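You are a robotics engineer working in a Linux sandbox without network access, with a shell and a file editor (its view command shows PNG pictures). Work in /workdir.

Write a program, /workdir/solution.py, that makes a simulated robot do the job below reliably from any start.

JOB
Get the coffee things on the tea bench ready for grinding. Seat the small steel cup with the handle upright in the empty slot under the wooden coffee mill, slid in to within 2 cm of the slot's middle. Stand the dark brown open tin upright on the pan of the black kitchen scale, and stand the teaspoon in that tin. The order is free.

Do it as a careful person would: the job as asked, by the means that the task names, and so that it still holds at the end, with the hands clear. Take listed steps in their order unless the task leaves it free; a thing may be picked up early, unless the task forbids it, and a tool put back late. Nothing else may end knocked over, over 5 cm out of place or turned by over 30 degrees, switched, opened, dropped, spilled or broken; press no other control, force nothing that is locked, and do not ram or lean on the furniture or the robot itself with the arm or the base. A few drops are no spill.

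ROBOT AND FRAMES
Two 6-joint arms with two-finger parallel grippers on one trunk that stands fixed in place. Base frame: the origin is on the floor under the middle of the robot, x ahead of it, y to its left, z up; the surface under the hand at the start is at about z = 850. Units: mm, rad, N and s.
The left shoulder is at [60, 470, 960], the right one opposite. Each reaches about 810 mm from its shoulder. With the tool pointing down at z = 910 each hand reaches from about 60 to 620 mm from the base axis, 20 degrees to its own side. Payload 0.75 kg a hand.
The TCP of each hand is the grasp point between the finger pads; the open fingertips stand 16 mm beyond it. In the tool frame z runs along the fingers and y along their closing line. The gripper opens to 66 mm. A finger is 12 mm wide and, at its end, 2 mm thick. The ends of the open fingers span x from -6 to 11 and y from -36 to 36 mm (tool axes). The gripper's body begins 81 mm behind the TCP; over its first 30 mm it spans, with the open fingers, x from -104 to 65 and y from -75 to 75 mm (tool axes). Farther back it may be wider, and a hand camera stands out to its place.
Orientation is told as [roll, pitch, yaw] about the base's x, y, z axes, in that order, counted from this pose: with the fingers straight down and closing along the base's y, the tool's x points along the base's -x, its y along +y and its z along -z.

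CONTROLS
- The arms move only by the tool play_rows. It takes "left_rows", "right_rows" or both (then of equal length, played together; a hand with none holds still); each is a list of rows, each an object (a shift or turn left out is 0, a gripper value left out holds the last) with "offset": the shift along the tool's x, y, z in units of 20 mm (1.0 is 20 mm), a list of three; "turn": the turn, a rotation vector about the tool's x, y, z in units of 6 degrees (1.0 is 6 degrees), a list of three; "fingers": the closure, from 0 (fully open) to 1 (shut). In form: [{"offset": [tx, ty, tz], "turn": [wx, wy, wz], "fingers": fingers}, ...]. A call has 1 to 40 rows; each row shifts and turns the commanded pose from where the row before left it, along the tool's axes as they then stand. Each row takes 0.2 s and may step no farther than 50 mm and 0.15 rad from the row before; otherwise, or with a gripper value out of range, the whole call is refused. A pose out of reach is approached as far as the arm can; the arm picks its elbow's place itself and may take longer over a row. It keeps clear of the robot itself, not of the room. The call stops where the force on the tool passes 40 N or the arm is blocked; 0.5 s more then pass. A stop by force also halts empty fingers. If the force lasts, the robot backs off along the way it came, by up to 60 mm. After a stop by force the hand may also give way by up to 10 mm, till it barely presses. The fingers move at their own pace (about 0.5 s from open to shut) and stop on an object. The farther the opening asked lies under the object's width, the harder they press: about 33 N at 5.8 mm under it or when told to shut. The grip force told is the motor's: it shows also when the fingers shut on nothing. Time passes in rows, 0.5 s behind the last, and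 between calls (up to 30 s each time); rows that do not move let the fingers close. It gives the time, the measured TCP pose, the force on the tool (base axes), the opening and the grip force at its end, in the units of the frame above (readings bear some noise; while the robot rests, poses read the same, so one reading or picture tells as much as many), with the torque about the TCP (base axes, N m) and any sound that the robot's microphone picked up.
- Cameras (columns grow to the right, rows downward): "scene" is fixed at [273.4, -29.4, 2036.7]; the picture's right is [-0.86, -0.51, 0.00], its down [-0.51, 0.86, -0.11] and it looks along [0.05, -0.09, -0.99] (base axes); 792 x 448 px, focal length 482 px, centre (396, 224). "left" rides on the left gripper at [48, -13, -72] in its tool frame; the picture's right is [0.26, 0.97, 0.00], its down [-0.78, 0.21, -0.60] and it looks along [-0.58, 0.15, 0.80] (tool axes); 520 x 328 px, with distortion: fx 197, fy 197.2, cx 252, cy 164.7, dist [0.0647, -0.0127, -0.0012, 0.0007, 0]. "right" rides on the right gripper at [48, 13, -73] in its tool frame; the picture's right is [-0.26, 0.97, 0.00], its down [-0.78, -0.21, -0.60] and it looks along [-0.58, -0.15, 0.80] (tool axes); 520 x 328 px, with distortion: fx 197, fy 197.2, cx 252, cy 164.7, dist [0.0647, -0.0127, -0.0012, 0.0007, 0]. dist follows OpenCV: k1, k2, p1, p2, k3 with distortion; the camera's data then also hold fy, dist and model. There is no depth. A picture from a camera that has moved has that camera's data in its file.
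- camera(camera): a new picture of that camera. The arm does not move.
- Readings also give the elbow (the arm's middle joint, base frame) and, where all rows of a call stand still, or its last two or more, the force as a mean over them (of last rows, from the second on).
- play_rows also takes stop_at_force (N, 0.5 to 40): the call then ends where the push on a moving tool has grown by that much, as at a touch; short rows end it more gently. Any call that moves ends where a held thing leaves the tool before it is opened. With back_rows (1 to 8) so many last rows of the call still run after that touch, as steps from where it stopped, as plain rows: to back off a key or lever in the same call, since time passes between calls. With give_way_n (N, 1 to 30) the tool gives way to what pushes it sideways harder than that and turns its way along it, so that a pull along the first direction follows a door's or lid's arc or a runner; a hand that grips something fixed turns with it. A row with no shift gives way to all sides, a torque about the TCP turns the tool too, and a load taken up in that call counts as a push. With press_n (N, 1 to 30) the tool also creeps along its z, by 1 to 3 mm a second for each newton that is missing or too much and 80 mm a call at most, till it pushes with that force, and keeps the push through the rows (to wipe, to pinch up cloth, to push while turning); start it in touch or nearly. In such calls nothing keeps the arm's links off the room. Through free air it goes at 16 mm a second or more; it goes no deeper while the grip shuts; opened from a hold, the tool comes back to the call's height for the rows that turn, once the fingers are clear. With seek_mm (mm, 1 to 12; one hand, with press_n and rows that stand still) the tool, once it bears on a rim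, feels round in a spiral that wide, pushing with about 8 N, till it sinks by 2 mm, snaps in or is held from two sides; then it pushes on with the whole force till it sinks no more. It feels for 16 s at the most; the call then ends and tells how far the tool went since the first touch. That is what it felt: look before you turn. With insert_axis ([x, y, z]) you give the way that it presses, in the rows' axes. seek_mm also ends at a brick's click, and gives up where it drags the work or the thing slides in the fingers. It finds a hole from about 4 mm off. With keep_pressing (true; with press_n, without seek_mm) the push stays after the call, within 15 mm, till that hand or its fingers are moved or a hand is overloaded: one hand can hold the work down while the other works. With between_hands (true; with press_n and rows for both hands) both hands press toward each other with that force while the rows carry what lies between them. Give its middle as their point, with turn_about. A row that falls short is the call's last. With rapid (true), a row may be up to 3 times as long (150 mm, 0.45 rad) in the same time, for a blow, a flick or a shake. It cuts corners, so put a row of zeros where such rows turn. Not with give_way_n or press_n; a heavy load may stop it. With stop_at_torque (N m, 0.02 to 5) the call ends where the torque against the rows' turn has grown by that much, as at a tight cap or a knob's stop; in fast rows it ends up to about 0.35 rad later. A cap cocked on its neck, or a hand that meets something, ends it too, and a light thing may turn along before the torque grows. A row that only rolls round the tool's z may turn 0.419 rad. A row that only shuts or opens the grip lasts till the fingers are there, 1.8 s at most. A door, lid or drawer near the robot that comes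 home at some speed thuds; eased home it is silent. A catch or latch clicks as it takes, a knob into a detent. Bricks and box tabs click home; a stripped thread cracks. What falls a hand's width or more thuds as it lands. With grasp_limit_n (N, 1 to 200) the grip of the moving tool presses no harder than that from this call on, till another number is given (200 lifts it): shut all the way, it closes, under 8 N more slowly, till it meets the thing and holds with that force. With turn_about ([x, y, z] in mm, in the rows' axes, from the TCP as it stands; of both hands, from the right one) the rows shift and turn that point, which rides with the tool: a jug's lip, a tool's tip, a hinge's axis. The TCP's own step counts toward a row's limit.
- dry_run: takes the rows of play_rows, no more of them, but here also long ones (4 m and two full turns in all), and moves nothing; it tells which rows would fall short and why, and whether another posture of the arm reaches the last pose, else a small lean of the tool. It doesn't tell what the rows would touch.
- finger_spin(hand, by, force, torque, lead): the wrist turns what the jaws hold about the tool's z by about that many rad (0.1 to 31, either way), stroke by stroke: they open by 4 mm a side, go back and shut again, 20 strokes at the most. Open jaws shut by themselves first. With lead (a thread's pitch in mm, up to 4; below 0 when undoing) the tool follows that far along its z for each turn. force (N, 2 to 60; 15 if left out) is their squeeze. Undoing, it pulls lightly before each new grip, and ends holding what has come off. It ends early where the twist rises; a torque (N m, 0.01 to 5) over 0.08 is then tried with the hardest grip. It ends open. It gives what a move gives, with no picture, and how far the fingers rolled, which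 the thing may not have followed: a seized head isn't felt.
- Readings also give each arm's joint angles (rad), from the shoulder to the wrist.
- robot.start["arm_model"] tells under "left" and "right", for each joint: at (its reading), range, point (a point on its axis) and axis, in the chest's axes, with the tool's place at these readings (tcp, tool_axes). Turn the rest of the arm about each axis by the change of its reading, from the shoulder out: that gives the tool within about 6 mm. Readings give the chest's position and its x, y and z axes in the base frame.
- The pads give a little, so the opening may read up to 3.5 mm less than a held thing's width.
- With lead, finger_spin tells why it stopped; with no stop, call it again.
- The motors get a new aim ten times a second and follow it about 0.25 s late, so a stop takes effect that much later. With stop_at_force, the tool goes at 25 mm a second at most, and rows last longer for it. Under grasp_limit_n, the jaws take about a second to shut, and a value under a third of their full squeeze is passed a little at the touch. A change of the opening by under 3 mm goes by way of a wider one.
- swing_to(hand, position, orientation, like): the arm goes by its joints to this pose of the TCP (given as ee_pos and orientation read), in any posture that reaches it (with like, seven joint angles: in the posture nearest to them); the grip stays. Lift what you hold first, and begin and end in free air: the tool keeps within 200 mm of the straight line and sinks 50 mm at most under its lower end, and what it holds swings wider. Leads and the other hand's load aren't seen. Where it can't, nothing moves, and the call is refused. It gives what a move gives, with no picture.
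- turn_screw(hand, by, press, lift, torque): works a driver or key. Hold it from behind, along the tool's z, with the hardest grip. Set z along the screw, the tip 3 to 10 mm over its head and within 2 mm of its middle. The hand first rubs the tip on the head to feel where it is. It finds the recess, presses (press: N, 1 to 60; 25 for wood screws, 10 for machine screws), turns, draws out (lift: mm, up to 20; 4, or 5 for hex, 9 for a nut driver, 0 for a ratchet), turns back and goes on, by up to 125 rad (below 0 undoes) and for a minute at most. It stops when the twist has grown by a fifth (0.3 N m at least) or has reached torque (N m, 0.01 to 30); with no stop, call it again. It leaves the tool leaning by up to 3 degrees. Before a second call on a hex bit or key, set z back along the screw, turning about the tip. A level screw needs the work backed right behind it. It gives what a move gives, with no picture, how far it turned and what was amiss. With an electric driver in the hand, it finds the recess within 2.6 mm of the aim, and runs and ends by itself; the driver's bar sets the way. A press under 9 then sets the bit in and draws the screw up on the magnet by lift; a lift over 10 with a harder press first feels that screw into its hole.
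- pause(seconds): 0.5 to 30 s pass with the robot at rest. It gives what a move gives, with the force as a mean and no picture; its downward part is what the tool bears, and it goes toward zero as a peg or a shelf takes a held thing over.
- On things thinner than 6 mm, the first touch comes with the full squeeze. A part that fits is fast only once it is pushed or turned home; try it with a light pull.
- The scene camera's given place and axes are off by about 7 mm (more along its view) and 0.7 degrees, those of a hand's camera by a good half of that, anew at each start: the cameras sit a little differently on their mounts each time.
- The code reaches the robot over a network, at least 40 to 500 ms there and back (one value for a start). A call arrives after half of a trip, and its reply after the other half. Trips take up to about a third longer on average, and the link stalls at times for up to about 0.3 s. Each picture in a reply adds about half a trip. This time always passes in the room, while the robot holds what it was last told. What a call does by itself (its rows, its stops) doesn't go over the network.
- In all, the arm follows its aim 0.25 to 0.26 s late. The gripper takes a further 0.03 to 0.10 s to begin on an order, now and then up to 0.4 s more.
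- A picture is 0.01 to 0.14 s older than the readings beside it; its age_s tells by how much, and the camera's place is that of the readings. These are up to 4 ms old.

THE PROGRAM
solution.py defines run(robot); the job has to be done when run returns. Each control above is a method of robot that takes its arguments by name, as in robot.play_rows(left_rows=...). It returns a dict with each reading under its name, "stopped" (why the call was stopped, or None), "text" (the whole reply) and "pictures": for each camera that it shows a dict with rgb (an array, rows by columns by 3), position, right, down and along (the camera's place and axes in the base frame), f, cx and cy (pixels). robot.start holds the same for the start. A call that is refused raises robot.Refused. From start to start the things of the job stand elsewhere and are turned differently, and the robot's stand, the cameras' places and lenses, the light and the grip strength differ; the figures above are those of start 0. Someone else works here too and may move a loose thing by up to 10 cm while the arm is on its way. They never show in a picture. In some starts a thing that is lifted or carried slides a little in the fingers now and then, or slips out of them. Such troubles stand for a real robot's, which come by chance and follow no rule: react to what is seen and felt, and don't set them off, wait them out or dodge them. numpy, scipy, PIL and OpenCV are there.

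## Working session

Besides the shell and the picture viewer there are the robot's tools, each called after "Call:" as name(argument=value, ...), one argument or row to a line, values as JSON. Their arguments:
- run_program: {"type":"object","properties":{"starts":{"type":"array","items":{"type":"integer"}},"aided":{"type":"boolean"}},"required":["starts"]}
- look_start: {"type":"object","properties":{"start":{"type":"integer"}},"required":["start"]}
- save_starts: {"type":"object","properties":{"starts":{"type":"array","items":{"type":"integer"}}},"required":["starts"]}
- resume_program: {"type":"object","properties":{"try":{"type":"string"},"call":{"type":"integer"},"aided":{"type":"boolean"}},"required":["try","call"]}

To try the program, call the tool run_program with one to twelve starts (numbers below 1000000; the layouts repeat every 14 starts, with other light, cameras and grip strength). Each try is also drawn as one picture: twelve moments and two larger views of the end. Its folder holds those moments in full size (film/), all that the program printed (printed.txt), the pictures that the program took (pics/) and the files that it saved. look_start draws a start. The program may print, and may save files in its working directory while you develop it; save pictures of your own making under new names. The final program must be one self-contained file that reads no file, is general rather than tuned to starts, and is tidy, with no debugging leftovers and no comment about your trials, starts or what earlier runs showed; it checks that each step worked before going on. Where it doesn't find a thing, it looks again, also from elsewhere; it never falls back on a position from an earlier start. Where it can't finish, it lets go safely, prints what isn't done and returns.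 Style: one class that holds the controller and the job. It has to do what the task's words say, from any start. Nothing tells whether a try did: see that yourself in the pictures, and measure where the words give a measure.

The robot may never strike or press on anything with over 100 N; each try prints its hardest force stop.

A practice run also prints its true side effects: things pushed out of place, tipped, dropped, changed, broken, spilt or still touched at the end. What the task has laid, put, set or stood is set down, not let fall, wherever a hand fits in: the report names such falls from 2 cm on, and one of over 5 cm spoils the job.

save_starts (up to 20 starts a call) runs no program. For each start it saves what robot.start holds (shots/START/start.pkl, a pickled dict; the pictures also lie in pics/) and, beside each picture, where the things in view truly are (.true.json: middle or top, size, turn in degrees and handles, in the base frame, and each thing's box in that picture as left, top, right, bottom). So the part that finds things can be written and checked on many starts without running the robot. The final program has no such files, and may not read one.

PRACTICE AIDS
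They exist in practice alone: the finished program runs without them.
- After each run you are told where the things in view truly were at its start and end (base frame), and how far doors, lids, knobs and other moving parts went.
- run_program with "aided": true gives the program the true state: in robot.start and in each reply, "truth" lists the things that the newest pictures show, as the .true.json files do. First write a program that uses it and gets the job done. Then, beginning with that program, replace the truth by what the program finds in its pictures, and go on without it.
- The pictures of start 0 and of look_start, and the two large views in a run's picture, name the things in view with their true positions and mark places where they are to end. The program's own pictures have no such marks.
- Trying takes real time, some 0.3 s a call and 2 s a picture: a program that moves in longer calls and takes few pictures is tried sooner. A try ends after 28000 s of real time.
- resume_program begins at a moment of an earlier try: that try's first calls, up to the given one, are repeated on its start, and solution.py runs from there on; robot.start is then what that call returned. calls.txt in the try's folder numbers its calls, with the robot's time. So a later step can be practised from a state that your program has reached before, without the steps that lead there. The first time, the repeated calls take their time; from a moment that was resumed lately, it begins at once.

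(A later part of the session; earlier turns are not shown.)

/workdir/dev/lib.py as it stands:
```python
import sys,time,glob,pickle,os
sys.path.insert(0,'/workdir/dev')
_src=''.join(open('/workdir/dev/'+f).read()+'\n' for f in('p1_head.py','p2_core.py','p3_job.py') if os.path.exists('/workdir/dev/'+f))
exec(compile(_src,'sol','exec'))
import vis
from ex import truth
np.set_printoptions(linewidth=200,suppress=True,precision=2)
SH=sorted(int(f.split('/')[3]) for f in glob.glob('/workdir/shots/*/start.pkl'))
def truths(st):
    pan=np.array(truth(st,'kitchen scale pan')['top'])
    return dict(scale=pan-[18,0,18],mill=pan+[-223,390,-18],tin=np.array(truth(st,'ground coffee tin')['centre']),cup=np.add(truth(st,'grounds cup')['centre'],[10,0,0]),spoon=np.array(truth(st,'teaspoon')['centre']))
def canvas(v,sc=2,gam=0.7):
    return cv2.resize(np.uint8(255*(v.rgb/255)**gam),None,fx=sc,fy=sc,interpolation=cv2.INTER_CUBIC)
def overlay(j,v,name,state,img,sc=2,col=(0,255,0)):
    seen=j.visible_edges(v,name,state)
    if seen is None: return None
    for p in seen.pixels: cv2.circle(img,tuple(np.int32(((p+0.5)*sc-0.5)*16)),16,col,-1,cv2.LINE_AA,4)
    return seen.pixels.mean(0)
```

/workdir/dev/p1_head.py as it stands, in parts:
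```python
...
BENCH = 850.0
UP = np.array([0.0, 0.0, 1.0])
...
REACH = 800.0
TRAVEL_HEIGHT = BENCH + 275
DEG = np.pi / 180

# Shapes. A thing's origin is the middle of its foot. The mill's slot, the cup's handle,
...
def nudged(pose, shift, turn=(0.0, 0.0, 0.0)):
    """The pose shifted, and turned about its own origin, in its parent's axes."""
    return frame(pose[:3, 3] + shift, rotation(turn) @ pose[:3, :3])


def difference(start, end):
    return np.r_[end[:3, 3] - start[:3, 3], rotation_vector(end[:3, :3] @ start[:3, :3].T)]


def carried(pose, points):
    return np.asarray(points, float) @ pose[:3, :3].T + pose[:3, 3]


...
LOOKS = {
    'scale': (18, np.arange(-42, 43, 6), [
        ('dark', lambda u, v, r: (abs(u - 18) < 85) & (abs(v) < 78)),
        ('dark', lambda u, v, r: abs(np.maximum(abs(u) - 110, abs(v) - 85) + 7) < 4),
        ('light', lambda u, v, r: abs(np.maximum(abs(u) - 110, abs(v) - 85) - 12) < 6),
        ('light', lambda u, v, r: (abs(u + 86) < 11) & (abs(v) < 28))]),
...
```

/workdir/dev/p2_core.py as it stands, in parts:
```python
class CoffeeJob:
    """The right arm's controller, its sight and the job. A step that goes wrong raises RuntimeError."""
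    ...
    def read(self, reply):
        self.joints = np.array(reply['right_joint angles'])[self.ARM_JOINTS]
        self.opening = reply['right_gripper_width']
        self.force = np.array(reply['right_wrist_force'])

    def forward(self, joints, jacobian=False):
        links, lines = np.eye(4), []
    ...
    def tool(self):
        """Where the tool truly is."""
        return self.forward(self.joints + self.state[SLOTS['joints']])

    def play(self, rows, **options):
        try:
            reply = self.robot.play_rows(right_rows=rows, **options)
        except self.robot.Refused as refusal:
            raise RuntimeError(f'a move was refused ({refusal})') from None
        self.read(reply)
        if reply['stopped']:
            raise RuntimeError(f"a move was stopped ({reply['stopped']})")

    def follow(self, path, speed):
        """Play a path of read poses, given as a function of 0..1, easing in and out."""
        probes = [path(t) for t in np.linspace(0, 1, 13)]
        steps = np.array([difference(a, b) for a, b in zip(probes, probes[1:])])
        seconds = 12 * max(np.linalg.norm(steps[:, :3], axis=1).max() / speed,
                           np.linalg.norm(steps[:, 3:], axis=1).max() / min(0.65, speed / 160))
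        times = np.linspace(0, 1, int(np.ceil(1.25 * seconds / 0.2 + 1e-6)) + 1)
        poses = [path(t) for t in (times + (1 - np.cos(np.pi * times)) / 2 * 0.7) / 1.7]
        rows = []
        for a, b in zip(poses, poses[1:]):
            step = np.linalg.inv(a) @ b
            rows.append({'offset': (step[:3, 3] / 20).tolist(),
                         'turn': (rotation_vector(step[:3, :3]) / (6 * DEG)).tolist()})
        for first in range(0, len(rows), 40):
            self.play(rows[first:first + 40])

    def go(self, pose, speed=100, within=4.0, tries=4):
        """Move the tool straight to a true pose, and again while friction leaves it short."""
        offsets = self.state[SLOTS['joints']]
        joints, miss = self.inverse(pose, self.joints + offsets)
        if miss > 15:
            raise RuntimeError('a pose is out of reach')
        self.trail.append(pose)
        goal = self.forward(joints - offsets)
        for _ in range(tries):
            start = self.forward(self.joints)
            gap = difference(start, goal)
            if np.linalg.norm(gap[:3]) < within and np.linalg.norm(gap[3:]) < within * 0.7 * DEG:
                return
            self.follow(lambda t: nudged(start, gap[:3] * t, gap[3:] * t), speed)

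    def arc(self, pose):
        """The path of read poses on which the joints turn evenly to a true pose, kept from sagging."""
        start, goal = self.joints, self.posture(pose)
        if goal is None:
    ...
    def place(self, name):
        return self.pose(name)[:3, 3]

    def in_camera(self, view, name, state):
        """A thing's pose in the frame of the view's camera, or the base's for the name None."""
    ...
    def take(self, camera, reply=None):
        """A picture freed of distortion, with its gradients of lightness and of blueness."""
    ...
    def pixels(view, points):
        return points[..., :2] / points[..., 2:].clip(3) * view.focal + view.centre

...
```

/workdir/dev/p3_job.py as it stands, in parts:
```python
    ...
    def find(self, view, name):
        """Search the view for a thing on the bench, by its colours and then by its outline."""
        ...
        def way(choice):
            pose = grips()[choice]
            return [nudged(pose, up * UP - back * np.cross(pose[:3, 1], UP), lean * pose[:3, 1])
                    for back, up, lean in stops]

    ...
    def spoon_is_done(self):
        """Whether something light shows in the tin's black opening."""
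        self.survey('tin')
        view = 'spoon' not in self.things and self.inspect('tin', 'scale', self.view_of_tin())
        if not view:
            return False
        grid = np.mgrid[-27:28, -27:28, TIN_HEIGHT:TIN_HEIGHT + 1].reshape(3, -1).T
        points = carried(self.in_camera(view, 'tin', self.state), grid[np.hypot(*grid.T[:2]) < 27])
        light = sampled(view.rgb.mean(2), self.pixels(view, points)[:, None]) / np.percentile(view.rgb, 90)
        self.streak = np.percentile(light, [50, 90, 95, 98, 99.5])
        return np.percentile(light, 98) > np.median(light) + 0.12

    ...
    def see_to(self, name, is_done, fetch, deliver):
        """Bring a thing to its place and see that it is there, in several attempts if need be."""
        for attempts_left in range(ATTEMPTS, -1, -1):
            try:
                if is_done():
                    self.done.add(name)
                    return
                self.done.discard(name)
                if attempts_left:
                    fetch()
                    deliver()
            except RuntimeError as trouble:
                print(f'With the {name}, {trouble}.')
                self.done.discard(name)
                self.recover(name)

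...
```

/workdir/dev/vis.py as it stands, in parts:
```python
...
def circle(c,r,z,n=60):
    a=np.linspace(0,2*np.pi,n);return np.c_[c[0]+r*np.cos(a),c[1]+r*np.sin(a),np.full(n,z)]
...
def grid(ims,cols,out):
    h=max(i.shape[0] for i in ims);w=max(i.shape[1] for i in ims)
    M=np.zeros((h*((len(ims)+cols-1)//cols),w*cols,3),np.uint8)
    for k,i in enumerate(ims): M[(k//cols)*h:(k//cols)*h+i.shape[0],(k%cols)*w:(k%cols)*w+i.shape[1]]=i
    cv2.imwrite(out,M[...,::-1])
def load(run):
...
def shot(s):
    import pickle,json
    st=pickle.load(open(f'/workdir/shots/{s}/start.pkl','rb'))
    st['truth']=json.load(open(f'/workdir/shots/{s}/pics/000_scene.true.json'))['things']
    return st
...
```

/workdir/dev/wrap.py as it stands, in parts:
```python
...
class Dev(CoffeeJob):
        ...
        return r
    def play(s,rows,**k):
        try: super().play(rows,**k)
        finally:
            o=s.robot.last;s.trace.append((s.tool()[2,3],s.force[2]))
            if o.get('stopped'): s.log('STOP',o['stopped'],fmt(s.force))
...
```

```bash
cd /workdir; ls runs/016_start25 | head -50; cat runs/016_start25/printed.txt; cut -c1-220 runs/016_start25/dev.txt | head -120; cat dev/m.py; cat dev/t3.py
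```

```text
calls.txt
dev.txt
film
film.png
pics
printed.txt
recs.pkl
solution.py
v001.jpg
v002.jpg
v003.jpg
v004.jpg
v005.jpg
v006.jpg
v007.jpg
v008.jpg
v009.jpg
v010.jpg
v011.jpg
v012.jpg
v013.jpg
v014.jpg
v015.jpg
v016.jpg
v017.jpg
v018.jpg
v019.jpg
v020.jpg
v021.jpg
v022.jpg
v023.jpg
v024.jpg
v025.jpg
v026.jpg
v027.jpg
v028.jpg
v029.jpg
v030.jpg
v031.jpg
v032.jpg
v033.jpg
v034.jpg
v035.jpg
With the cup, the mill is not where it was.
While getting clear, a pose is out of reach.
With the cup, the mill is not where it was.
With the cup, the mill is not where it was.
With the cup, the mill is not where it was.
With the cup, the mill is not where it was.
While getting clear, a pose is out of reach.
With the cup, the mill is not where it was.
With the cup, the mill is not where it was.
With the cup, the mill is not where it was.
Not done: the cup in the mill.
0 PIC v1 right
0 == see_to tin
2 PIC v2 scene
2   find scale True [626 -356 850] hd -0 like [0.83 0.48 0.30 0.25] q [0.81 0.83 0.81 0.50]
2   find mill True [421 38 850] hd -1 like [0.72 0.39 0.38 0.33] q [0.66 0.45 0.45 0.40]
2   find tin True [484 -211 850] hd 0 like [0.82 0.31 0.27 0.27] q [0.75 0.27 0.39 0.29]
2   find cup True [486 -112 850] hd -2 like [0.37 0.26 0.23 0.23] q [0.68 0.38 0.33 0.42]
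2   find spoon True [292 -275 850] hd -164 like [0.25 0.02 0.01 0.00] q [0.73]
2 == fetch_tin
3 fingers 66.0 -> 66.0 grip 0.0
5 go [379 -275 1065] calls 1 err [0.9 3.7 6.4] [0.2 -0.7 0.6] F [0 2 6] w 66.0 t 17 q45 [-0.00 1.14]
6 PIC v3 right
6   see tin  q 0.79 OK slack 2.5 moved 51.6 at [518 -187 850] hd 0 tilt 0.1 dq [-0.2 -1.3 1.3 0.1 0.6 0.7] [0.79]
6   see scale  q 0.87 OK slack 2 moved 6.8 at [670 -324 850] hd -1 tilt 0.1 dq [-0.2 -1.3 1.6 0.5 0.1 2.0] [0.87]
7 fingers 40 -> 39.9 grip 0.0
8 go [373 -275 1125] calls 1 err [-0.9 -1.1 -4.7] [-0.2 0.5 0.0] F [-11 -5 -10] w 39.9 t 20 q45 [-0.00 1.33]
11 go [469 -256 999] calls 2 err [1.3 -0.9 -4.8] [-0.3 0.1 0.1] F [6 3 6] w 39.9 t 25 q45 [0.05 0.76]
12 PIC v4 right
12   see tin  q 0.74 OK slack 2.5 moved 3.7 at [519 -186 850] hd -0 tilt 0.2 dq [-0.4 -0.8 1.3 0.5 -0.2 1.7] [0.74]
12   see scale  q 0.84 OK slack 2 moved 1.6 at [672 -323 850] hd -2 tilt 0.0 dq [-0.2 -0.6 1.2 0.6 -0.5 2.0] [0.84]
14 go [513 -227 974] calls 2 err [-0.4 -0.3 -0.1] [-0.0 -0.0 -0.2] F [-16 -8 -4] w 39.9 t 28 q45 [0.04 0.75]
15 PIC v5 right
15   see tin  q 0.61 OK slack 10 moved 1.7 at [517 -186 850] hd -0 tilt 0.1 dq [-0.3 -0.8 1.4 0.6 -0.2 1.8] [0.61 0.62]
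15   see scale  q 0.89 OK slack 2 moved 3.1 at [669 -324 850] hd -1 tilt 0.0 dq [-0.3 -0.7 1.3 0.6 -0.3 1.6] [0.89]
16 go [535 -214 929] calls 1 err [-1.2 -0.0 -1.0] [-0.4 0.5 -0.1] F [-14 -8 -0] w 39.9 t 30 q45 [0.04 0.67]
17 PIC v6 right
17   see tin  q 0.63 OK slack 10 moved 1.4 at [515 -187 850] hd -0 tilt 0.1 dq [-0.4 -0.8 1.5 0.8 -0.0 1.6] [0.63 0.62]
17   see scale  q 0.81 OK slack 2 moved 2.2 at [668 -325 850] hd -2 tilt 0.1 dq [-0.4 -0.7 1.3 0.6 -0.1 1.6] [0.81]
18 fingers 0 -> 3.9 grip 23.0
19 == deliver_tin
21 go [535 -213 966] calls 2 err [-0.3 0.2 -1.2] [-0.0 0.5 -0.1] F [2 1 -10] w 3.9 t 36 q45 [0.04 0.79]
22 PIC v7 right
22   see tin held q 0.57 OK slack 10 moved 9.3 at [506 -183 886] hd -1 tilt 9.2 dq [-0.4 -0.7 1.3 0.6 -0.1 1.6] [0.49 0.57]
22   see scale  q 0.90 OK slack 2 moved 1.8 at [667 -324 850] hd -1 tilt 0.1 dq [-0.4 -0.6 1.3 0.6 -0.2 1.6] [0.90]
22 == carry
24 go [528 -275 969] calls 2 err [0.8 -1.2 1.9] [-0.0 -0.3 -0.3] F [15 5 -4] w 3.9 t 39 q45 [-0.07 0.68]
25 go [520 -338 973] calls 1 err [-0.2 1.8 -0.4] [0.4 0.3 0.2] F [18 7 -1] w 3.9 t 41 q45 [-0.16 0.58]
26 PIC v8 right
26   see tin held q 0.62 OK slack 10 moved 13.8 at [520 -307 898] hd -11 tilt 9.7 dq [-0.4 -0.6 1.3 0.6 -0.2 1.6] [0.57 0.62]
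26   see scale  q 0.81 OK slack 2 moved 4.2 at [668 -323 850] hd -1 tilt 0.1 dq [-0.6 -0.6 1.4 0.6 -0.0 1.3] [0.81]
28 go [689 -351 961] calls 2 err [0.8 -0.0 -0.3] [0.2 0.1 -0.0] F [-29 -7 -6] w 3.9 t 46 q45 [-0.10 1.20]
29 PIC v9 right
29   see tin held q 0.62 OK slack 10 moved 0.6 at [680 -324 885] hd -18 tilt 0.7 dq [-0.6 -0.6 1.4 0.6 -0.0 1.3] [0.62 0.61]
29   see scale  q 0.72 OK slack 2 moved 2.5 at [667 -323 850] hd -1 tilt 0.1 dq [-0.6 -0.7 1.4 0.5 -0.2 1.4] [0.72]
30 go [690 -351 955] calls 1 err [1.3 -0.5 -3.1] [-0.2 0.2 -0.1] F [12 3 4] w 3.9 t 48 q45 [-0.11 1.18]
36 touch_down 5.3/6 4.8/4 3.7/6 3.7/8 2.7/12 2.7/1
36 == let_go
37 fingers 36 -> 35.7 grip 0.0
39 go [671 -356 1000] calls 2 err [-1.0 -0.3 -0.5] [-0.2 0.3 0.0] F [24 5 3] w 35.7 t 57 q45 [-0.11 1.25]
39 == inspect tin
40 fingers 66.0 -> 65.7 grip 0.0
41 go [671 -356 1125] calls 1 err [-1.0 -1.1 1.5] [-0.0 0.5 -0.3] F [23 5 7] w 65.7 t 60 q45 [-0.15 0.89]
43 go [562 -353 1083] calls 1 err [-1.1 0.8 2.9] [-0.1 -0.6 0.2] F [24 6 9] w 65.7 t 64 q45 [-0.01 1.31]
44 PIC v10 right
44   see scale  q 0.91 OK slack 2.5 moved 2.8 at [667 -324 850] hd -1 tilt 0.1 dq [-0.5 -0.9 1.4 0.6 0.2 1.4] [0.91]
44   see tin  q 0.71 OK slack 2.5 moved 4.2 at [687 -323 868] hd -18 tilt 0.1 dq [-0.4 -1.3 1.9 0.2 -0.1 1.0] [0.71]
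44 == see_to cup
44 == fetch_cup
45 fingers 66.0 -> 65.7 grip 0.1
47 go [558 -352 1125] calls 2 err [-1.0 1.1 3.2] [0.4 -0.1 0.0] F [-21 -5 -13] w 65.7 t 67 q45 [-0.01 1.46]
50 go [287 63 1125] calls 2 err [156.1 -127.4 0.5] [-16.7 19.3 -2.1] F [-6 -13 -4] w 65.7 t 73 q45 [-0.71 1.52]
54 go [287 63 960] calls 4 err [156.1 -127.4 165.8] [-5.9 14.3 -3.2] F [-4 -10 -3] w 65.7 t 77 q45 [-0.71 1.52]
55 PIC v11 right
55   see mill  q 0.00 no slack 10 moved 0.0 at [457 65 850] hd 0 tilt 0.2 dq [-0.4 -1.3 1.9 0.1 -0.1 1.0] [0.00 0.00]
55 == recover cup
55 == let_go
56 fingers 65.7 -> 65.7 grip 0.1
56 == let_go
57 fingers 65.7 -> 65.7 grip 0.1
59 PIC v12 scene
59   find mill True [457 65 850] hd 0 like [0.73 0.39 0.36 0.31] q [0.69 0.44 0.42 0.39]
59   find cup True [520 -91 850] hd -1 like [0.34 0.29 0.24 0.24] q [0.70 0.43 0.51 0.25]
59 == fetch_cup
60 fingers 66.0 -> 65.7 grip 0.2
64 go [286 64 1125] calls 2 err [122.4 -171.1 10.0] [-13.9 15.9 -12.5] F [-0 -3 2] w 65.7 t 98 q45 [-0.83 1.54]
68 go [286 64 960] calls 4 err [122.4 -171.1 175.0] [-3.5 9.9 -13.3] F [-1 -2 2] w 65.7 t 102 q45 [-0.83 1.54]
69 PIC v13 right
69   see mill  q 0.00 no slack 10 moved 0.0 at [456 65 850] hd 0 tilt 0.0 dq [-0.4 -1.3 1.9 0.1 -0.1 1.1] [0.00 0.00]
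69 == recover cup
69 == let_go
70 fingers 65.7 -> 65.7 grip 0.0
71 go [409 -107 1205] calls 1 err [-1.0 0.7 -1.4] [-0.1 0.1 0.4] F [-11 -23 -17] w 65.7 t 105 q45 [-0.85 1.74]
73 PIC v14 scene
73   find mill True [456 65 850] hd 0 like [0.73 0.39 0.35 0.31] q [0.66 0.44 0.39 0.35]
73   find cup True [520 -91 850] hd -2 like [0.35 0.26 0.25 0.22] q [0.71 0.38 0.57 0.29]
73 == fetch_cup
74 fingers 66.0 -> 65.7 grip 0.0
78 go [286 64 1125] calls 2 err [120.7 -173.4 6.2] [-14.4 16.8 -12.2] F [-7 -15 -6] w 65.7 t 124 q45 [-0.82 1.54]
82 go [286 64 960] calls 4 err [121.3 -172.8 171.2] [-3.9 10.8 -13.1] F [-5 -12 -4] w 65.7 t 127 q45 [-0.82 1.54]
83 PIC v15 right
83   see mill  q 0.00 no slack 10 moved 0.0 at [456 65 850] hd 0 tilt 0.1 dq [-0.4 -1.3 1.9 0.1 -0.1 1.0] [0.00 0.00]
83 == recover cup
83 == let_go
84 fingers 65.7 -> 65.7 grip 0.1
85 go [407 -108 1201] calls 1 err [-1.6 1.4 -1.0] [0.2 -0.0 0.3] F [-10 -23 -17] w 65.7 t 130 q45 [-0.84 1.74]
87 PIC v16 scene
87   find mill True [456 65 850] hd 0 like [0.73 0.38 0.38 0.32] q [0.66 0.41 0.44 0.35]
87   find cup True [519 -91 850] hd -1 like [0.35 0.26 0.23 0.22] q [0.70 0.39 0.35 0.56]
87 == fetch_cup
88 fingers 66.0 -> 65.7 grip 0.0
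92 go [286 64 1125] calls 2 err [123.0 -171.5 10.3] [-14.1 16.3 -12.5] F [-5 -14 -4] w 65.7 t 149 q45 [-0.83 1.55]
96 go [286 64 960] calls 4 err [123.1 -171.2 174.3] [-3.8 10.5 -13.4] F [-5 -10 -3] w 65.7 t 152 q45 [-0.83 1.55]
97 PIC v17 right
97   see mill  q 0.00 no slack 10 moved 0.0 at [456 65 850] hd 0 tilt 0.0 dq [-0.4 -1.3 1.9 0.1 -0.1 1.1] [0.00 0.00]
97 == recover cup
97 == let_go
98 fingers 65.7 -> 65.7 grip 0.0
99 go [409 -107 1205] calls 1 err [-0.6 -0.4 -0.5] [0.0 -0.1 0.1] F [-12 -25 -17] w 65.7 t 156 q45 [-0.84 1.75]
101 go [409 -107 1205] calls 2 err [-0.3 0.2 -0.2] [0.3 -0.3 0.1] F [10 23 13] w 65.7 t 158 q45 [-0.90 1.50]
103 go [280 -490 1120] calls 1 err [-1.9 0.2 -0.3] [0.2 0.1 0.3] F [12 -2 9] w 65.7 t 165 q45 [0.00 1.79]
104 PIC v18 scene
104   find mill True [456 65 850] hd 0 like [0.73 0.39 0.38 0.33] q [0.67 0.42 0.41 0.37]
104   find cup True [520 -91 850] hd -2 like [0.37 0.26 0.24 0.22] q [0.69 0.40 0.54 0.37]
104 == see_to spoon
104 == fetch_spoon
105 fingers 34 -> 33.6 grip 0.0
107 go [287 -269 976] calls 1 err [-0.6 3.0 5.9] [0.4 -0.4 0.1] F [-0 2 6] w 33.6 t 175 q45 [0.08 1.48]
108 PIC v19 right
108   see spoon  q 0.71 OK slack 2.5 moved 4.2 at [328 -255 850] hd -165 tilt 0.0 dq [0.1 -1.5 2.6 -1.2 -1.2 -0.6] [0.71]
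110 go [316 -258 926] calls 2 err [0.3 -0.2 -2.8] [-0.1 0.2 -0.4] F [-10 -6 -1] w 33.6 t 178 q45 [0.10 1.34]
import sys,glob,cv2,numpy as np
sys.path.insert(0,'/workdir/dev');import vis
# m.py run cols scale v1 v2-v5 ...
d=glob.glob('/workdir/runs/'+sys.argv[1])[0];ids=[]
for a in sys.argv[4:]:
    a=[int(x) for x in a.split('-')];ids+=range(a[0],a[-1]+1)
ims=[]
for i in ids:
    im=cv2.imread(d+'/v%03d.jpg'%i)
    if im is None: continue
    im=im[...,::-1]
    if im.shape[1]>600: im=im[448-328:448+328,792-520:792+520];im=cv2.resize(im,None,fx=.5,fy=.5,interpolation=cv2.INTER_AREA)
    ims.append(cv2.resize(im,None,fx=float(sys.argv[3]),fy=float(sys.argv[3]),interpolation=cv2.INTER_AREA if float(sys.argv[3])<1 else cv2.INTER_CUBIC))
vis.grid(ims,int(sys.argv[2]),'/tmp/a.png')
from lib import *
from multiprocessing import Pool
cv2.setNumThreads(1)
names=sys.argv[1].split(',')
def one(s):
    st=vis.shot(s);j=CoffeeJob(SimpleNamespace(start=st));v=j.take('scene',st['pictures']['scene']);T=truths(st)
    base=j.in_camera(v,None,j.state);tool=j.tool()
    P=j.pixels(v,carried(base,np.vstack([carried(tool,[[0,0,-30],[0,0,-250]]),st['right_elbow']])))
    v.clear=v.clear.copy();cv2.polylines(v.clear,[np.int32(P)],False,0,64);cv2.circle(v.clear,tuple(np.int32(j.pixels(v,carried(base,carried(tool,[-85,0,-100]))))),24,0,-1)
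    out={}
    for n in ['scale','mill']+[n for n in names if n not in('scale','mill')]:
        t0=time.time();C=j.candidates(v,n);R=[]
        for sc,p in C:
            j.suppose_standing(n,p,4);q,state,spread=j.fit(v,n);R.append((sc,q,np.linalg.norm(p[:2,3]-T[n][:2])<(45 if n in('scale','mill') else 22),p[0,3],p[1,3],p))
            if n in('scale','mill') and n not in names: break
        ok=[r for r in R if r[2]];bad=[r for r in R if not r[2]]
        if ok and n!='spoon':
            j.suppose_standing(n,ok[0][5],4);j.observe(v,n,0.5)
        else: del j.things[n]
        if n=='mill':
            d=(j.place('mill')-T['mill']+j.place('scale')-T['scale'])/2
            for k in('tin','cup','spoon'): T[k]=T[k]+d
        out[n]=(s,*(ok[0][:2] if ok else (0,0)),*(max(bad,key=lambda r:r[0]*r[1],default=(0,0,0,0,0))[:5]),time.time()-t0,*((j.place(n)-T[n])[:2] if n in j.things else (0,0)))
    out['hid']=v.clear[tuple(np.int32(j.pixels(v,carried(base,T['spoon'])))[::-1])]==0
    return out
with Pool(2) as p: res=p.map(one,SH)
for n in names:
    r=np.array([o[n] for o in res if n!='spoon' or not o['hid']],float);print(n,'true like',np.percentile(r[:,1],[0,10,50]),'q',np.percentile(r[:,2],[0,10,50]),'false like',np.percentile(r[:,3],[50,90,100]),'q',np.percentile(r[:,4],[50,90,100]),'t',r[:,8].mean().round(1),'err',abs(r[:,9:]).max(0))
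    print(r[np.argsort(r[:,1]*r[:,2]-r[:,3]*r[:,4])[:6],:8])
```

```bash
cd /workdir; sed -n 44,56p runs/016_start25/calls.txt | cut -c1-400; python3 - <<'E'
import pickle,glob,numpy as np
np.set_printoptions(precision=2,suppress=True,linewidth=200)
r=pickle.load(open('runs/016_start25/recs.pkl','rb'))['start']
for k,v in r.items():
    if k not in('pictures','truth','arm_model','text'): print(k,v)
for f in sorted(glob.glob('shots/*/start.pkl'),key=lambda f:int(f.split('/')[1])):
    s=pickle.load(open(f,'rb'))
    print(f.split('/')[1],np.array(s['left_ee_pos']),np.array(s['left_elbow']),np.array(s['right_ee_pos']),np.array(s['chest position']))
E
```

```text
44 63.7 s camera
45 64.9 s play_rows
46 66.2 s play_rows
47 67.1 s play_rows
48 71.6 s play_rows
49 72.5 s play_rows
50 73.3 s play_rows
51 74.2 s play_rows
52 75.0 s play_rows
53 75.9 s play_rows
54 76.7 s play_rows
55 76.9 s camera
56 77.9 s play_rows
stopped None
time 0.0
left_ee_pos [287.3, 45.6, 1120.5]
left_orientation [0.012, 0.005, -0.002]
left_wrist_force [1.7, -4.9, 4.4]
left_wrist_torque [0.17, 0.06, 0.01]
left_gripper_width 66.0
left_grip_force 0.1
left_joint angles [1.079, 0.644, 0.0, 0.38, 0.0, 2.131, 1.077]
left_elbow [167.3, 269.0, 1163.9]
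right_ee_pos [295.4, -296.6, 1176.6]
right_orientation [-0.005, 0.007, 0.0]
right_wrist_force [-0.3, 0.4, 0.2]
right_wrist_torque [-0.01, -0.05, -0.03]
right_gripper_width 66.0
right_grip_force 0.1
right_joint angles [0.635, -0.145, 0.0, 1.337, 0.0, 1.958, 0.634]
right_elbow [72.0, -461.2, 1264.9]
chest position [0.1, -0.0, 960.0]
chest axes [[1.0, -0.0002, 0.0], [0.0002, 1.0, 0.0], [0.0, 0.0, 1.0]]
0 [ 300.3  470.6 1160.9] [  18.   470.  1262.9] [ 283.8 -307.9 1165.3] [  0.1   0.1 959.9]
1 [ 300.2  469.4 1158.3] [  16.9  470.  1262.9] [ 355.8 -371.1 1150.3] [ -0.1  -0.2 960. ]
2 [ 396.7  469.4 1117.7] [ 104.1  470.1 1263.1] [ 396.9 -440.7 1122.1] [  0.1  -0.2 960. ]
3 [ 300.5  470.3 1158.5] [  17.   469.8 1262.9] [ 291.9 -386.3 1185.1] [  0.    0.1 960.2]
4 [ 396.8  470.6 1119.9] [ 104.   470.1 1263. ] [ 357.3 -467.3 1122.9] [  0.1  -0.2 960. ]
5 [ 300.5  470.5 1158.1] [  17.  470. 1263.] [ 300.4 -345.4 1199.9] [ -0.1  -0.1 960.1]
6 [ 300.2  470.2 1157.4] [  17.   470.1 1263.1] [ 344.1 -408.8 1161.2] [  0.    0.1 960. ]
7 [ 397.   470.7 1117.4] [ 104.1  470.  1263. ] [ 314.7 -275.9 1122.5] [  0.2  -0.2 959.8]
8 [ 396.9  470.6 1119. ] [ 104.   469.9 1263.2] [ 343.2 -346.5 1122.8] [  0.2  -0.1 959.9]
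9 [ 397.2  470.  1117.3] [ 103.9  470.  1262.8] [ 341.4 -417.9 1122.2] [  0.   -0.  959.9]
10 [ 397.2  470.2 1118.2] [ 103.9  470.  1263.1] [ 352.7 -401.4 1122.9] [ -0.2  -0.2 960.1]
11 [ 396.9  469.3 1118.6] [ 103.8  470.  1263. ] [ 338.8 -340.9 1123.1] [ -0.1  -0.1 960.1]
12 [ 300.4  469.9 1157.9] [  17.   470.  1263.1] [ 270.3 -319.3 1174.6] [ -0.  -0. 960.]
13 [ 396.8  469.5 1117.3] [ 103.8  470.  1262.9] [ 392.6 -440.6 1122.3] [  0.1  -0.1 959.9]
100 [ 396.8  469.2 1118.4] [ 104.  470. 1263.] [ 339.2 -352.3 1122.4] [  0.2   0.  959.9]
101 [ 300.3  470.4 1158.5] [  17.   470.  1262.9] [ 344.1 -381.9 1149.4] [ -0.   -0.  959.9]
102 [ 300.   470.3 1160.7] [  18.2  469.9 1263.1] [ 305.4 -407.2 1163.3] [  0.   -0.  960.1]
103 [ 396.9  470.7 1119.9] [ 104.1  470.1 1263. ] [ 302.4 -289.5 1122.8] [ -0.1   0.3 960. ]
104 [ 396.5  470.2 1118. ] [ 104.   470.1 1263. ] [ 300.4 -290.8 1123.3] [ -0.1  -0.  960. ]
105 [ 397.4  470.7 1117.8] [ 104.1  469.9 1263.1] [ 340.2 -334.4 1122.9] [  0.1  -0.1 960.1]
106 [ 396.9  470.5 1119.6] [ 103.7  469.9 1263. ] [ 323.6 -316.5 1123.2] [ -0.2  -0.  959.8]
107 [ 396.8  469.9 1117.5] [ 104.   470.1 1263.1] [ 292.5 -335.9 1122.6] [ -0.1   0.  960.1]
108 [ 396.9  470.4 1118.4] [ 104.1  470.  1263.2] [ 375.  -428.2 1122.9] [ -0.1   0.1 960. ]
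109 [ 396.6  469.4 1118.4] [ 104.2  469.9 1262.9] [ 311.4 -279.3 1122.8] [ -0.   -0.1 960.1]
110 [ 300.6  469.8 1157.3] [  16.9  470.  1262.9] [ 279.  -311.6 1180. ] [  0.    0.1 960. ]
111 [ 300.6  469.9 1158.3] [  17.1  470.  1263. ] [ 295.  -297.3 1157.9] [  0.1   0.  960.1]
112 [ 397.1  470.5 1116.6] [ 103.9  469.9 1263.1] [ 379.5 -382.4 1122. ] [  0.    0.1 960.1]
113 [ 300.3  469.5 1160.2] [  17.   470.1 1263.2] [ 301.5 -290.7 1162.1] [ -0.1   0.  959.7]
114 [ 396.9  469.3 1118.8] [ 103.9  470.1 1263.1] [ 276.  -428.8 1123.2] [  0.2  -0.  960. ]
115 [ 300.2  470.  1160.7] [  18.   470.  1262.9] [ 297.1 -332.8 1163.2] [  0.1  -0.1 959.9]
116 [ 396.8  470.7 1119.7] [ 104.1  470.1 1263. ] [ 338.3 -332.  1123.2] [ -0.1   0.  960. ]
117 [ 397.   470.6 1120.6] [ 105.  470. 1263.] [ 288.9 -393.4 1123.5] [  0.1   0.2 959.9]
118 [ 300.2  470.2 1158. ] [  17.   469.8 1263. ] [ 262.2 -325.9 1182.1] [  0.1  -0.1 960. ]
119 [ 300.5  470.4 1158.2] [  16.9  470.  1263. ] [ 276.9 -313.9 1180. ] [ -0.    0.2 960.1]
```

View /workdir/runs/016_start25/film.png

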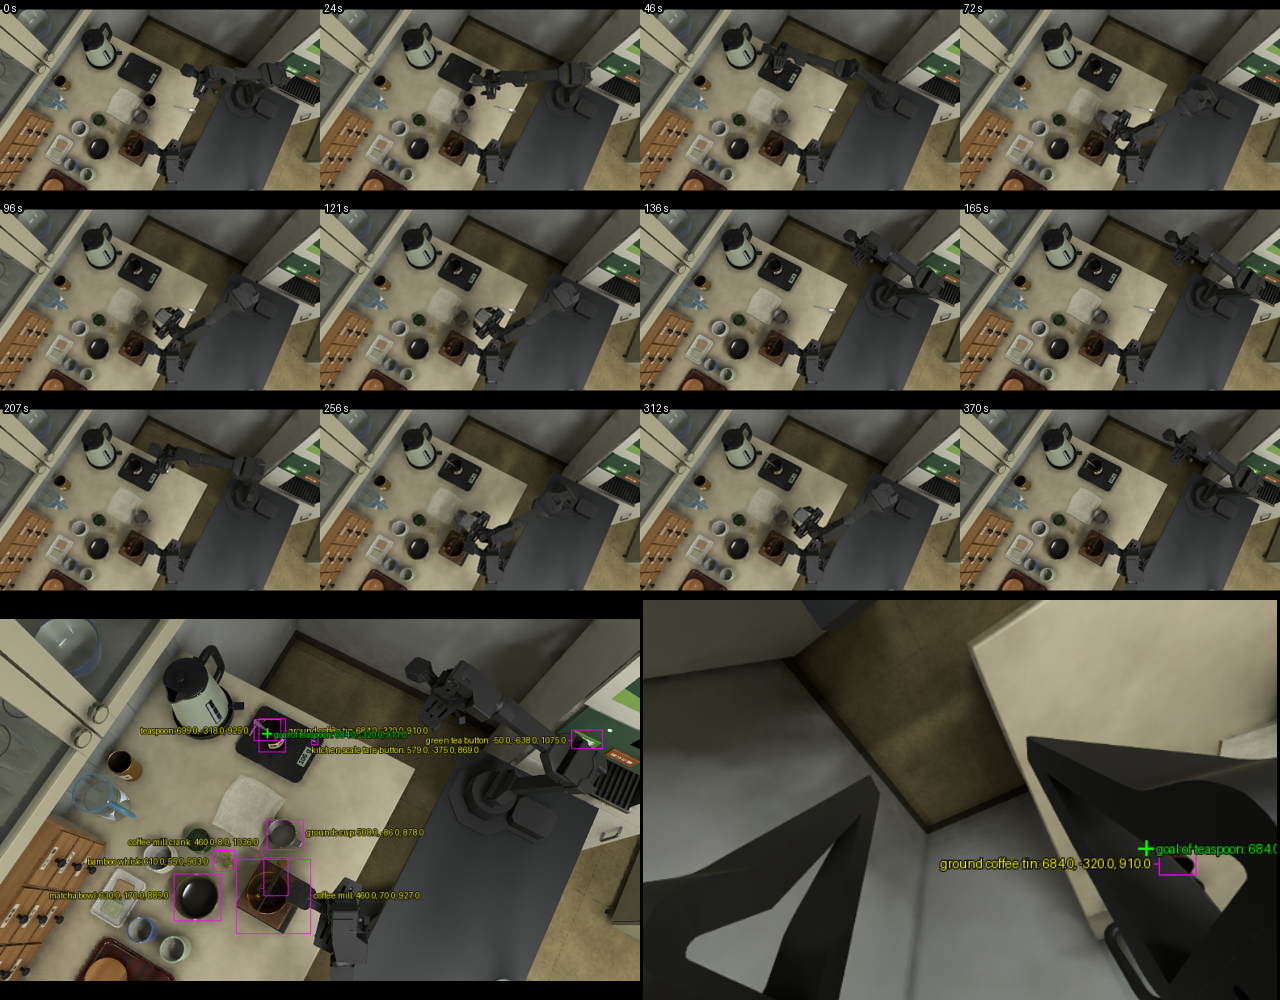

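Call:
save_starts(
  starts=[25,120,121,122,123,124,125,126,127,128,129,130,131,132,133,134,135,136,137,138],
)

```text
shots/25: start.pkl, pics/000_scene.true.json, pics/000_right.true.json, pics/000_left.true.json
shots/120: start.pkl, pics/000_scene.true.json, pics/000_right.true.json, pics/000_left.true.json
shots/121: start.pkl, pics/000_scene.true.json, pics/000_right.true.json, pics/000_left.true.json
shots/122: start.pkl, pics/000_scene.true.json, pics/000_right.true.json, pics/000_left.true.json
shots/123: start.pkl, pics/000_scene.true.json, pics/000_right.true.json, pics/000_left.true.json
shots/124: start.pkl, pics/000_scene.true.json, pics/000_right.true.json, pics/000_left.true.json
shots/125: start.pkl, pics/000_scene.true.json, pics/000_right.true.json, pics/000_left.true.json
shots/126: start.pkl, pics/000_scene.true.json, pics/000_right.true.json, pics/000_left.true.json
shots/127: start.pkl, pics/000_scene.true.json, pics/000_right.true.json, pics/000_left.true.json
shots/128: start.pkl, pics/000_scene.true.json, pics/000_right.true.json, pics/000_left.true.json
shots/129: start.pkl, pics/000_scene.true.json, pics/000_right.true.json, pics/000_left.true.json
shots/130: start.pkl, pics/000_scene.true.json, pics/000_right.true.json, pics/000_left.true.json
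shots/131: start.pkl, pics/000_scene.true.json, pics/000_right.true.json, pics/000_left.true.json
shots/132: start.pkl, pics/000_scene.true.json, pics/000_right.true.json, pics/000_left.true.json
shots/133: start.pkl, pics/000_scene.true.json, pics/000_right.true.json, pics/000_left.true.json
shots/134: start.pkl, pics/000_scene.true.json, pics/000_right.true.json, pics/000_left.true.json
shots/135: start.pkl, pics/000_scene.true.json, pics/000_right.true.json, pics/000_left.true.json
shots/136: start.pkl, pics/000_scene.true.json, pics/000_right.true.json, pics/000_left.true.json
shots/137: start.pkl, pics/000_scene.true.json, pics/000_right.true.json, pics/000_left.true.json
shots/138: start.pkl, pics/000_scene.true.json, pics/000_right.true.json, pics/000_left.true.json
```

Call:
save_starts(
  starts=[139,140,141,142,143,144,145,146,147,148,149,150,151,152,153,154,155,156,157,158],
)

```text
shots/139: start.pkl, pics/000_scene.true.json, pics/000_right.true.json, pics/000_left.true.json
shots/140: start.pkl, pics/000_scene.true.json, pics/000_right.true.json, pics/000_left.true.json
shots/141: start.pkl, pics/000_scene.true.json, pics/000_right.true.json, pics/000_left.true.json
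shots/142: start.pkl, pics/000_scene.true.json, pics/000_right.true.json, pics/000_left.true.json
shots/143: start.pkl, pics/000_scene.true.json, pics/000_right.true.json, pics/000_left.true.json
shots/144: start.pkl, pics/000_scene.true.json, pics/000_right.true.json, pics/000_left.true.json
shots/145: start.pkl, pics/000_scene.true.json, pics/000_right.true.json, pics/000_left.true.json
shots/146: start.pkl, pics/000_scene.true.json, pics/000_right.true.json, pics/000_left.true.json
shots/147: start.pkl, pics/000_scene.true.json, pics/000_right.true.json, pics/000_left.true.json
shots/148: start.pkl, pics/000_scene.true.json, pics/000_right.true.json, pics/000_left.true.json
shots/149: start.pkl, pics/000_scene.true.json, pics/000_right.true.json, pics/000_left.true.json
shots/150: start.pkl, pics/000_scene.true.json, pics/000_right.true.json, pics/000_left.true.json
shots/151: start.pkl, pics/000_scene.true.json, pics/000_right.true.json, pics/000_left.true.json
shots/152: start.pkl, pics/000_scene.true.json, pics/000_right.true.json, pics/000_left.true.json
shots/153: start.pkl, pics/000_scene.true.json, pics/000_right.true.json, pics/000_left.true.json
shots/154: start.pkl, pics/000_scene.true.json, pics/000_right.true.json, pics/000_left.true.json
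shots/155: start.pkl, pics/000_scene.true.json, pics/000_right.true.json, pics/000_left.true.json
shots/156: start.pkl, pics/000_scene.true.json, pics/000_right.true.json, pics/000_left.true.json
shots/157: start.pkl, pics/000_scene.true.json, pics/000_right.true.json, pics/000_left.true.json
shots/158: start.pkl, pics/000_scene.true.json, pics/000_right.true.json, pics/000_left.true.json
```

```bash
cd /workdir; python3 - <<'E'
import pickle,glob,numpy as np,json
np.set_printoptions(precision=0,suppress=True,linewidth=200)
for f in sorted(glob.glob('shots/*/start.pkl'),key=lambda f:int(f.split('/')[1])):
    s=pickle.load(open(f,'rb'));n=int(f.split('/')[1])
    p=s['pictures']['scene']
    if s['left_ee_pos'][1]<460 or abs(np.array(s['right_orientation'])).max()>.05: print(n,n%14,np.array(s['left_ee_pos']),s['left_orientation'],np.array(s['right_ee_pos']),s['right_orientation'],np.array(p['position']))
R=np.array([pickle.load(open(f,'rb'))['right_ee_pos'] for f in glob.glob('shots/*/start.pkl')]);print(R.min(0),R.max(0))
R=np.array([pickle.load(open(f,'rb'))['pictures']['scene']['position'] for f in glob.glob('shots/*/start.pkl')]);print(R.min(0),R.max(0))
for f in sorted(glob.glob('runs/016*/recs.pkl')):
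    s=pickle.load(open(f,'rb'))['start'];print(f,np.array(s['left_ee_pos']),np.array(s['right_ee_pos']))
E
```

```text
25 11 [ 287.   46. 1120.] [0.012, 0.005, -0.002] [ 295. -297. 1177.] [-0.005, 0.007, 0.0] [ 306.   70. 2247.]
147 7 [ 288.   41. 1120.] [0.005, 0.002, 0.0] [ 314. -277. 1123.] [-0.005, 0.007, 0.0] [ 330. -198. 2276.]
[ 246. -490. 1122.] [ 400. -214. 1201.]
[ -59. -244. 1961.] [ 403.  473. 2314.]
runs/016_start18/recs.pkl [ 300.  470. 1159.] [ 280. -310. 1172.]
runs/016_start21/recs.pkl [ 301.  471. 1158.] [ 311. -280. 1177.]
runs/016_start23/recs.pkl [ 301.  470. 1158.] [ 285. -360. 1201.]
runs/016_start25/recs.pkl [ 287.   46. 1120.] [ 295. -297. 1177.]
runs/016_start26/recs.pkl [ 397.  470. 1117.] [ 331. -352. 1123.]
runs/016_start27/recs.pkl [ 397.  469. 1117.] [ 359. -309. 1122.]
runs/016_start28/recs.pkl [ 300.  470. 1158.] [ 304. -289. 1179.]
runs/016_start29/recs.pkl [ 397.  469. 1121.] [ 308. -364. 1123.]
```

View /workdir/shots/25/pics/000_scene.png

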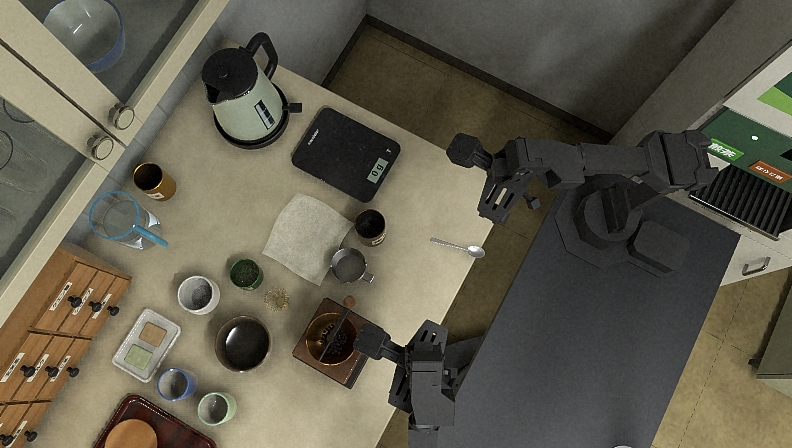

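```bash
cd /workdir/dev; cp p1_head.py p2_core.py p3_job.py old/ 2>/dev/null; python3 - <<'E'
import re
p=open('p2_core.py').read()
old=p[p.index("    def play(self, rows, **options):"):p.index("    def follow(self")]
new='''    def play(self, rows, hand='right'):
        try:
            reply = self.robot.play_rows(**{f'{hand}_rows': rows})
        except self.robot.Refused as refusal:
            raise RuntimeError(f'a move was refused ({refusal})') from None
        self.read(reply)
        if reply['stopped']:
            raise RuntimeError(f"a move was stopped ({reply['stopped']})")

    def stow_left_hand(self):
        """Take the idle hand to its own side, out of the right arm's way."""
        axes = np.array(self.robot.start['arm_model']['left']['tool_axes'])
        for _ in range(3):
            if self.left_hand[1] > LEFT_REST[1] - 80:
                return
            for shift, count in (((LEFT_REST - self.left_hand) * UP, 5), ((LEFT_REST - self.left_hand) * (1 - UP), 30)):
                self.play([{'offset': (axes @ shift / count / 20).tolist()}] * count, 'left')
        raise RuntimeError('the left hand is in the way')

'''
p=p.replace(old,new)
p=p.replace("""        self.force = np.array(reply['right_wrist_force'])
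""","""        self.force = np.array(reply['right_wrist_force'])
        self.left_hand = np.array(reply['left_ee_pos'])
""")
p=p.replace("""            self.follow(lambda t: nudged(start, gap[:3] * t, gap[3:] * t), speed)

    def arc""","""            self.follow(lambda t: nudged(start, gap[:3] * t, gap[3:] * t), speed)
        if np.linalg.norm(difference(self.forward(self.joints), goal)[:3]) > 25:
            raise RuntimeError('the arm fell short')

    def arc""")
open('p2_core.py','w').write(p)
p=open('p1_head.py').read()
p=p.replace("TRAVEL_HEIGHT = BENCH + 275\n","TRAVEL_HEIGHT = BENCH + 275\nLEFT_REST = np.array([300.0, 470.0, BENCH + 310])\n")
open('p1_head.py','w').write(p)
p=open('p3_job.py').read()
p=p.replace("""            try:
                if is_done():""","""            try:
                self.stow_left_hand()
                if is_done():""")
p=p.replace("        self.streak = np.percentile(light, [50, 90, 95, 98, 99.5])\n","")
open('p3_job.py','w').write(p)
E
cat > t3.py <<'E'
from lib import *
from multiprocessing import Pool
cv2.setNumThreads(1)
def one(s):
    st=vis.shot(s);j=CoffeeJob(SimpleNamespace(start=st));v=j.take('scene',st);T=truths(st)
    base=j.in_camera(v,None,j.state);tool=j.tool()
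    P=j.pixels(v,carried(base,np.vstack([carried(tool,[[0,0,-30],[0,0,-250]]),st['right_elbow']])))
    v.clear=v.clear.copy();cv2.polylines(v.clear,[np.int32(P)],False,0,64);cv2.circle(v.clear,tuple(np.int32(j.pixels(v,carried(base,carried(tool,[-85,0,-100]))))),24,0,-1)
    out={};d=np.zeros(3)
    for n in LOOKS:
        F=[];of=j.fit;oc=j.candidates;C=[]
        j.fit=lambda *a:(F.append(of(*a)),F[-1])[1];j.candidates=lambda *a:(C.extend(oc(*a)),C)[1]
        j.find(v,n);del j.fit,j.candidates
        if n=='mill' and n in j.things: d=(j.place('mill')-T['mill']+j.place('scale')-T['scale'])/2
        hid=v.clear[tuple(np.int32(j.pixels(v,carried(base,T[n]+d)))[::-1])]==0
        err=np.linalg.norm((j.place(n)-T[n]-d*(n not in('scale','mill')))[:2]) if n in j.things else -1
        sc=sorted([c[0]*f[0]**2 for c,f in zip(C,F)]+[0,0])[::-1]
        out[n]=(s,err,hid,C[0][0],F[0][0] if F else 0,sc[0],sc[1])
    return out
with Pool(2) as p: res=p.map(one,SH)
for n in LOOKS:
    r=np.array([o[n] for o in res],float);bad=(r[:,1]<0)|(r[:,1]>(55 if n in('scale','mill') else 22))
    g=r[~bad];print(n,'ok',len(g),'like',np.percentile(g[:,3],[0,10,50]),'q',np.percentile(g[:,4],[0,10,50]),'ratio',np.percentile(g[:,6]/g[:,5],[50,90,100]),'err',np.percentile(g[:,1],[50,90,100]));print(r[bad])
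E
export OMP_NUM_THREADS=1 OPENBLAS_NUM_THREADS=1; time python3 t3.py
```

```text
scale ok 73 like [0.61 0.79 0.84] q [0.66 0.74 0.89] ratio [0.53 0.61 0.7 ] err [30.85 46.76 54.  ]
[[153.    55.66   0.     0.82   0.82   0.55   0.34]]
mill ok 74 like [0.7  0.84 0.91] q [0.62 0.69 0.78] ratio [0.31 0.41 0.63] err [18.85 31.86 49.29]
[]
tin ok 74 like [0.35 0.6  0.79] q [0.65 0.79 0.84] ratio [0.06 0.11 0.25] err [ 4.23  6.2  10.58]
[]
cup ok 73 like [0.32 0.45 0.67] q [0.31 0.62 0.69] ratio [0.15 0.25 0.54] err [ 3.42  6.04 13.37]
[[ 3.   -1.    0.    0.64  0.47  0.14  0.05]]
spoon ok 70 like [0.05 0.13 0.26] q [0.44 0.54 0.63] ratio [0.   0.22 0.42] err [ 6.37 10.6  18.09]
[[  8.    41.91   0.     0.03   0.47   0.01   0.  ]
 [125.    -1.     0.     0.01   0.     0.     0.  ]
 [129.    -1.     1.     0.01   0.     0.     0.  ]
 [153.    -1.     0.     0.01   0.     0.     0.  ]]
real	5m28.398s
user	9m31.607s
sys	0m32.495s
```

Call:
run_program(
  starts=[25],
  aided=true,
)

```text
start 25: the program ran to its end; ended at 0 s after 0 calls; force stops 0; side effects: none; picture: runs/019_start25/film.png
truly, at the start (base frame, mm): grounds cup middle [508.0, -86.0, 878.0], turned -90.0 degrees; ground coffee tin middle [520.0, -185.0, 892.0], turned 5.0 degrees; kitchen scale pan top [683.0, -320.0, 868.0], turned -90.0 degrees; teaspoon middle [330.0, -251.0, 852.0], turned -168.0 degrees; coffee mill crank middle [460.0, 8.0, 1036.0], turned to -0.0 degrees (shut 0.0, open 360.0); coffee mill middle [460.0, 70.0, 927.0], turned -90.0 degrees; bamboo whisk middle [610.0, 55.0, 903.0], turned -90.0 degrees; kitchen scale tare button middle [579.0, -375.0, 869.0], slid to -0.0 (shut 0.0, open 2.0); matcha bowl middle [630.0, 170.0, 885.0], turned -90.0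 degrees
truly, at the end (base frame, mm): grounds cup middle [508.0, -86.0, 878.0], turned -90.0 degrees; ground coffee tin middle [520.0, -185.0, 892.0], turned 5.0 degrees; kitchen scale pan top [683.0, -320.0, 868.0], turned -90.0 degrees; teaspoon middle [330.0, -251.0, 852.0], turned -168.0 degrees; coffee mill crank middle [460.0, 8.0, 1036.0], turned to -0.0 degrees (shut 0.0, open 360.0); coffee mill middle [460.0, 70.0, 927.0], turned -90.0 degrees; bamboo whisk middle [610.0, 55.0, 903.0], turned -90.0 degrees; kitchen scale tare button middle [579.0, -375.0, 869.0], slid to -0.0 (shut 0.0, open 2.0); matcha bowl middle [630.0, 170.0, 885.0], turned -90.0 degrees
truly, parts that move: coffee mill crank turns from 0 (shut) to 360 (open) degrees: -0 at the start, -0 to -0 on the way, -0 at the end; kitchen scale tare button slides from 0 (shut) to 2 (open) mm: -0 at the start, -0 to -0 on the way, -0 at the end
Traceback (most recent call last):
  File "/workdir/dev/wrap.py", line 69, in m
    s.log('==',k,*[x for x in a if isinstance(x,(str,list))][:1]);return getattr(CoffeeJob,k)(s,*a,**kw)
                                                                         ~~~~~~~~~~~~~~~~~~~~^^^^^^^^^^^
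  File "sol", line 1106, in see_to
  File "sol", line 385, in stow_left_hand
TypeError: Dev.play() takes 2 positional arguments but 3 were given
```

```bash
cd /workdir/dev; sed -i 's/def play(s,rows,\*\*k):/def play(s,rows,*a):/; s/try: super().play(rows,\*\*k)/try: super().play(rows,*a)/' wrap.py
cat > t15.py <<'E'
from lib import *
ims=[]
for s,n in [(int(a.split(':')[0]),a.split(':')[1]) for a in sys.argv[1:]]:
    st=vis.shot(s);j=CoffeeJob(SimpleNamespace(start=st));v=j.take('scene',st);T=truths(st)
    p=j.pixels(v,carried(j.in_camera(v,None,j.state),T[n])).astype(int)
    im=np.pad(np.uint8(v.rgb),((60,60),(60,60),(0,0)))[p[1]:p[1]+120,p[0]:p[0]+120]
    ims.append(cv2.resize(im,None,fx=3,fy=3,interpolation=cv2.INTER_CUBIC));print(s,T[n])
vis.grid(ims,4,'/tmp/a.png')
E
python3 t15.py 8:spoon 125:spoon 153:spoon 3:cup
```

```text
8 [ 417. -354.  852.]
125 [ 475. -414.  852.]
153 [ 475. -414.  852.]
3 [352. -59. 878.]
```

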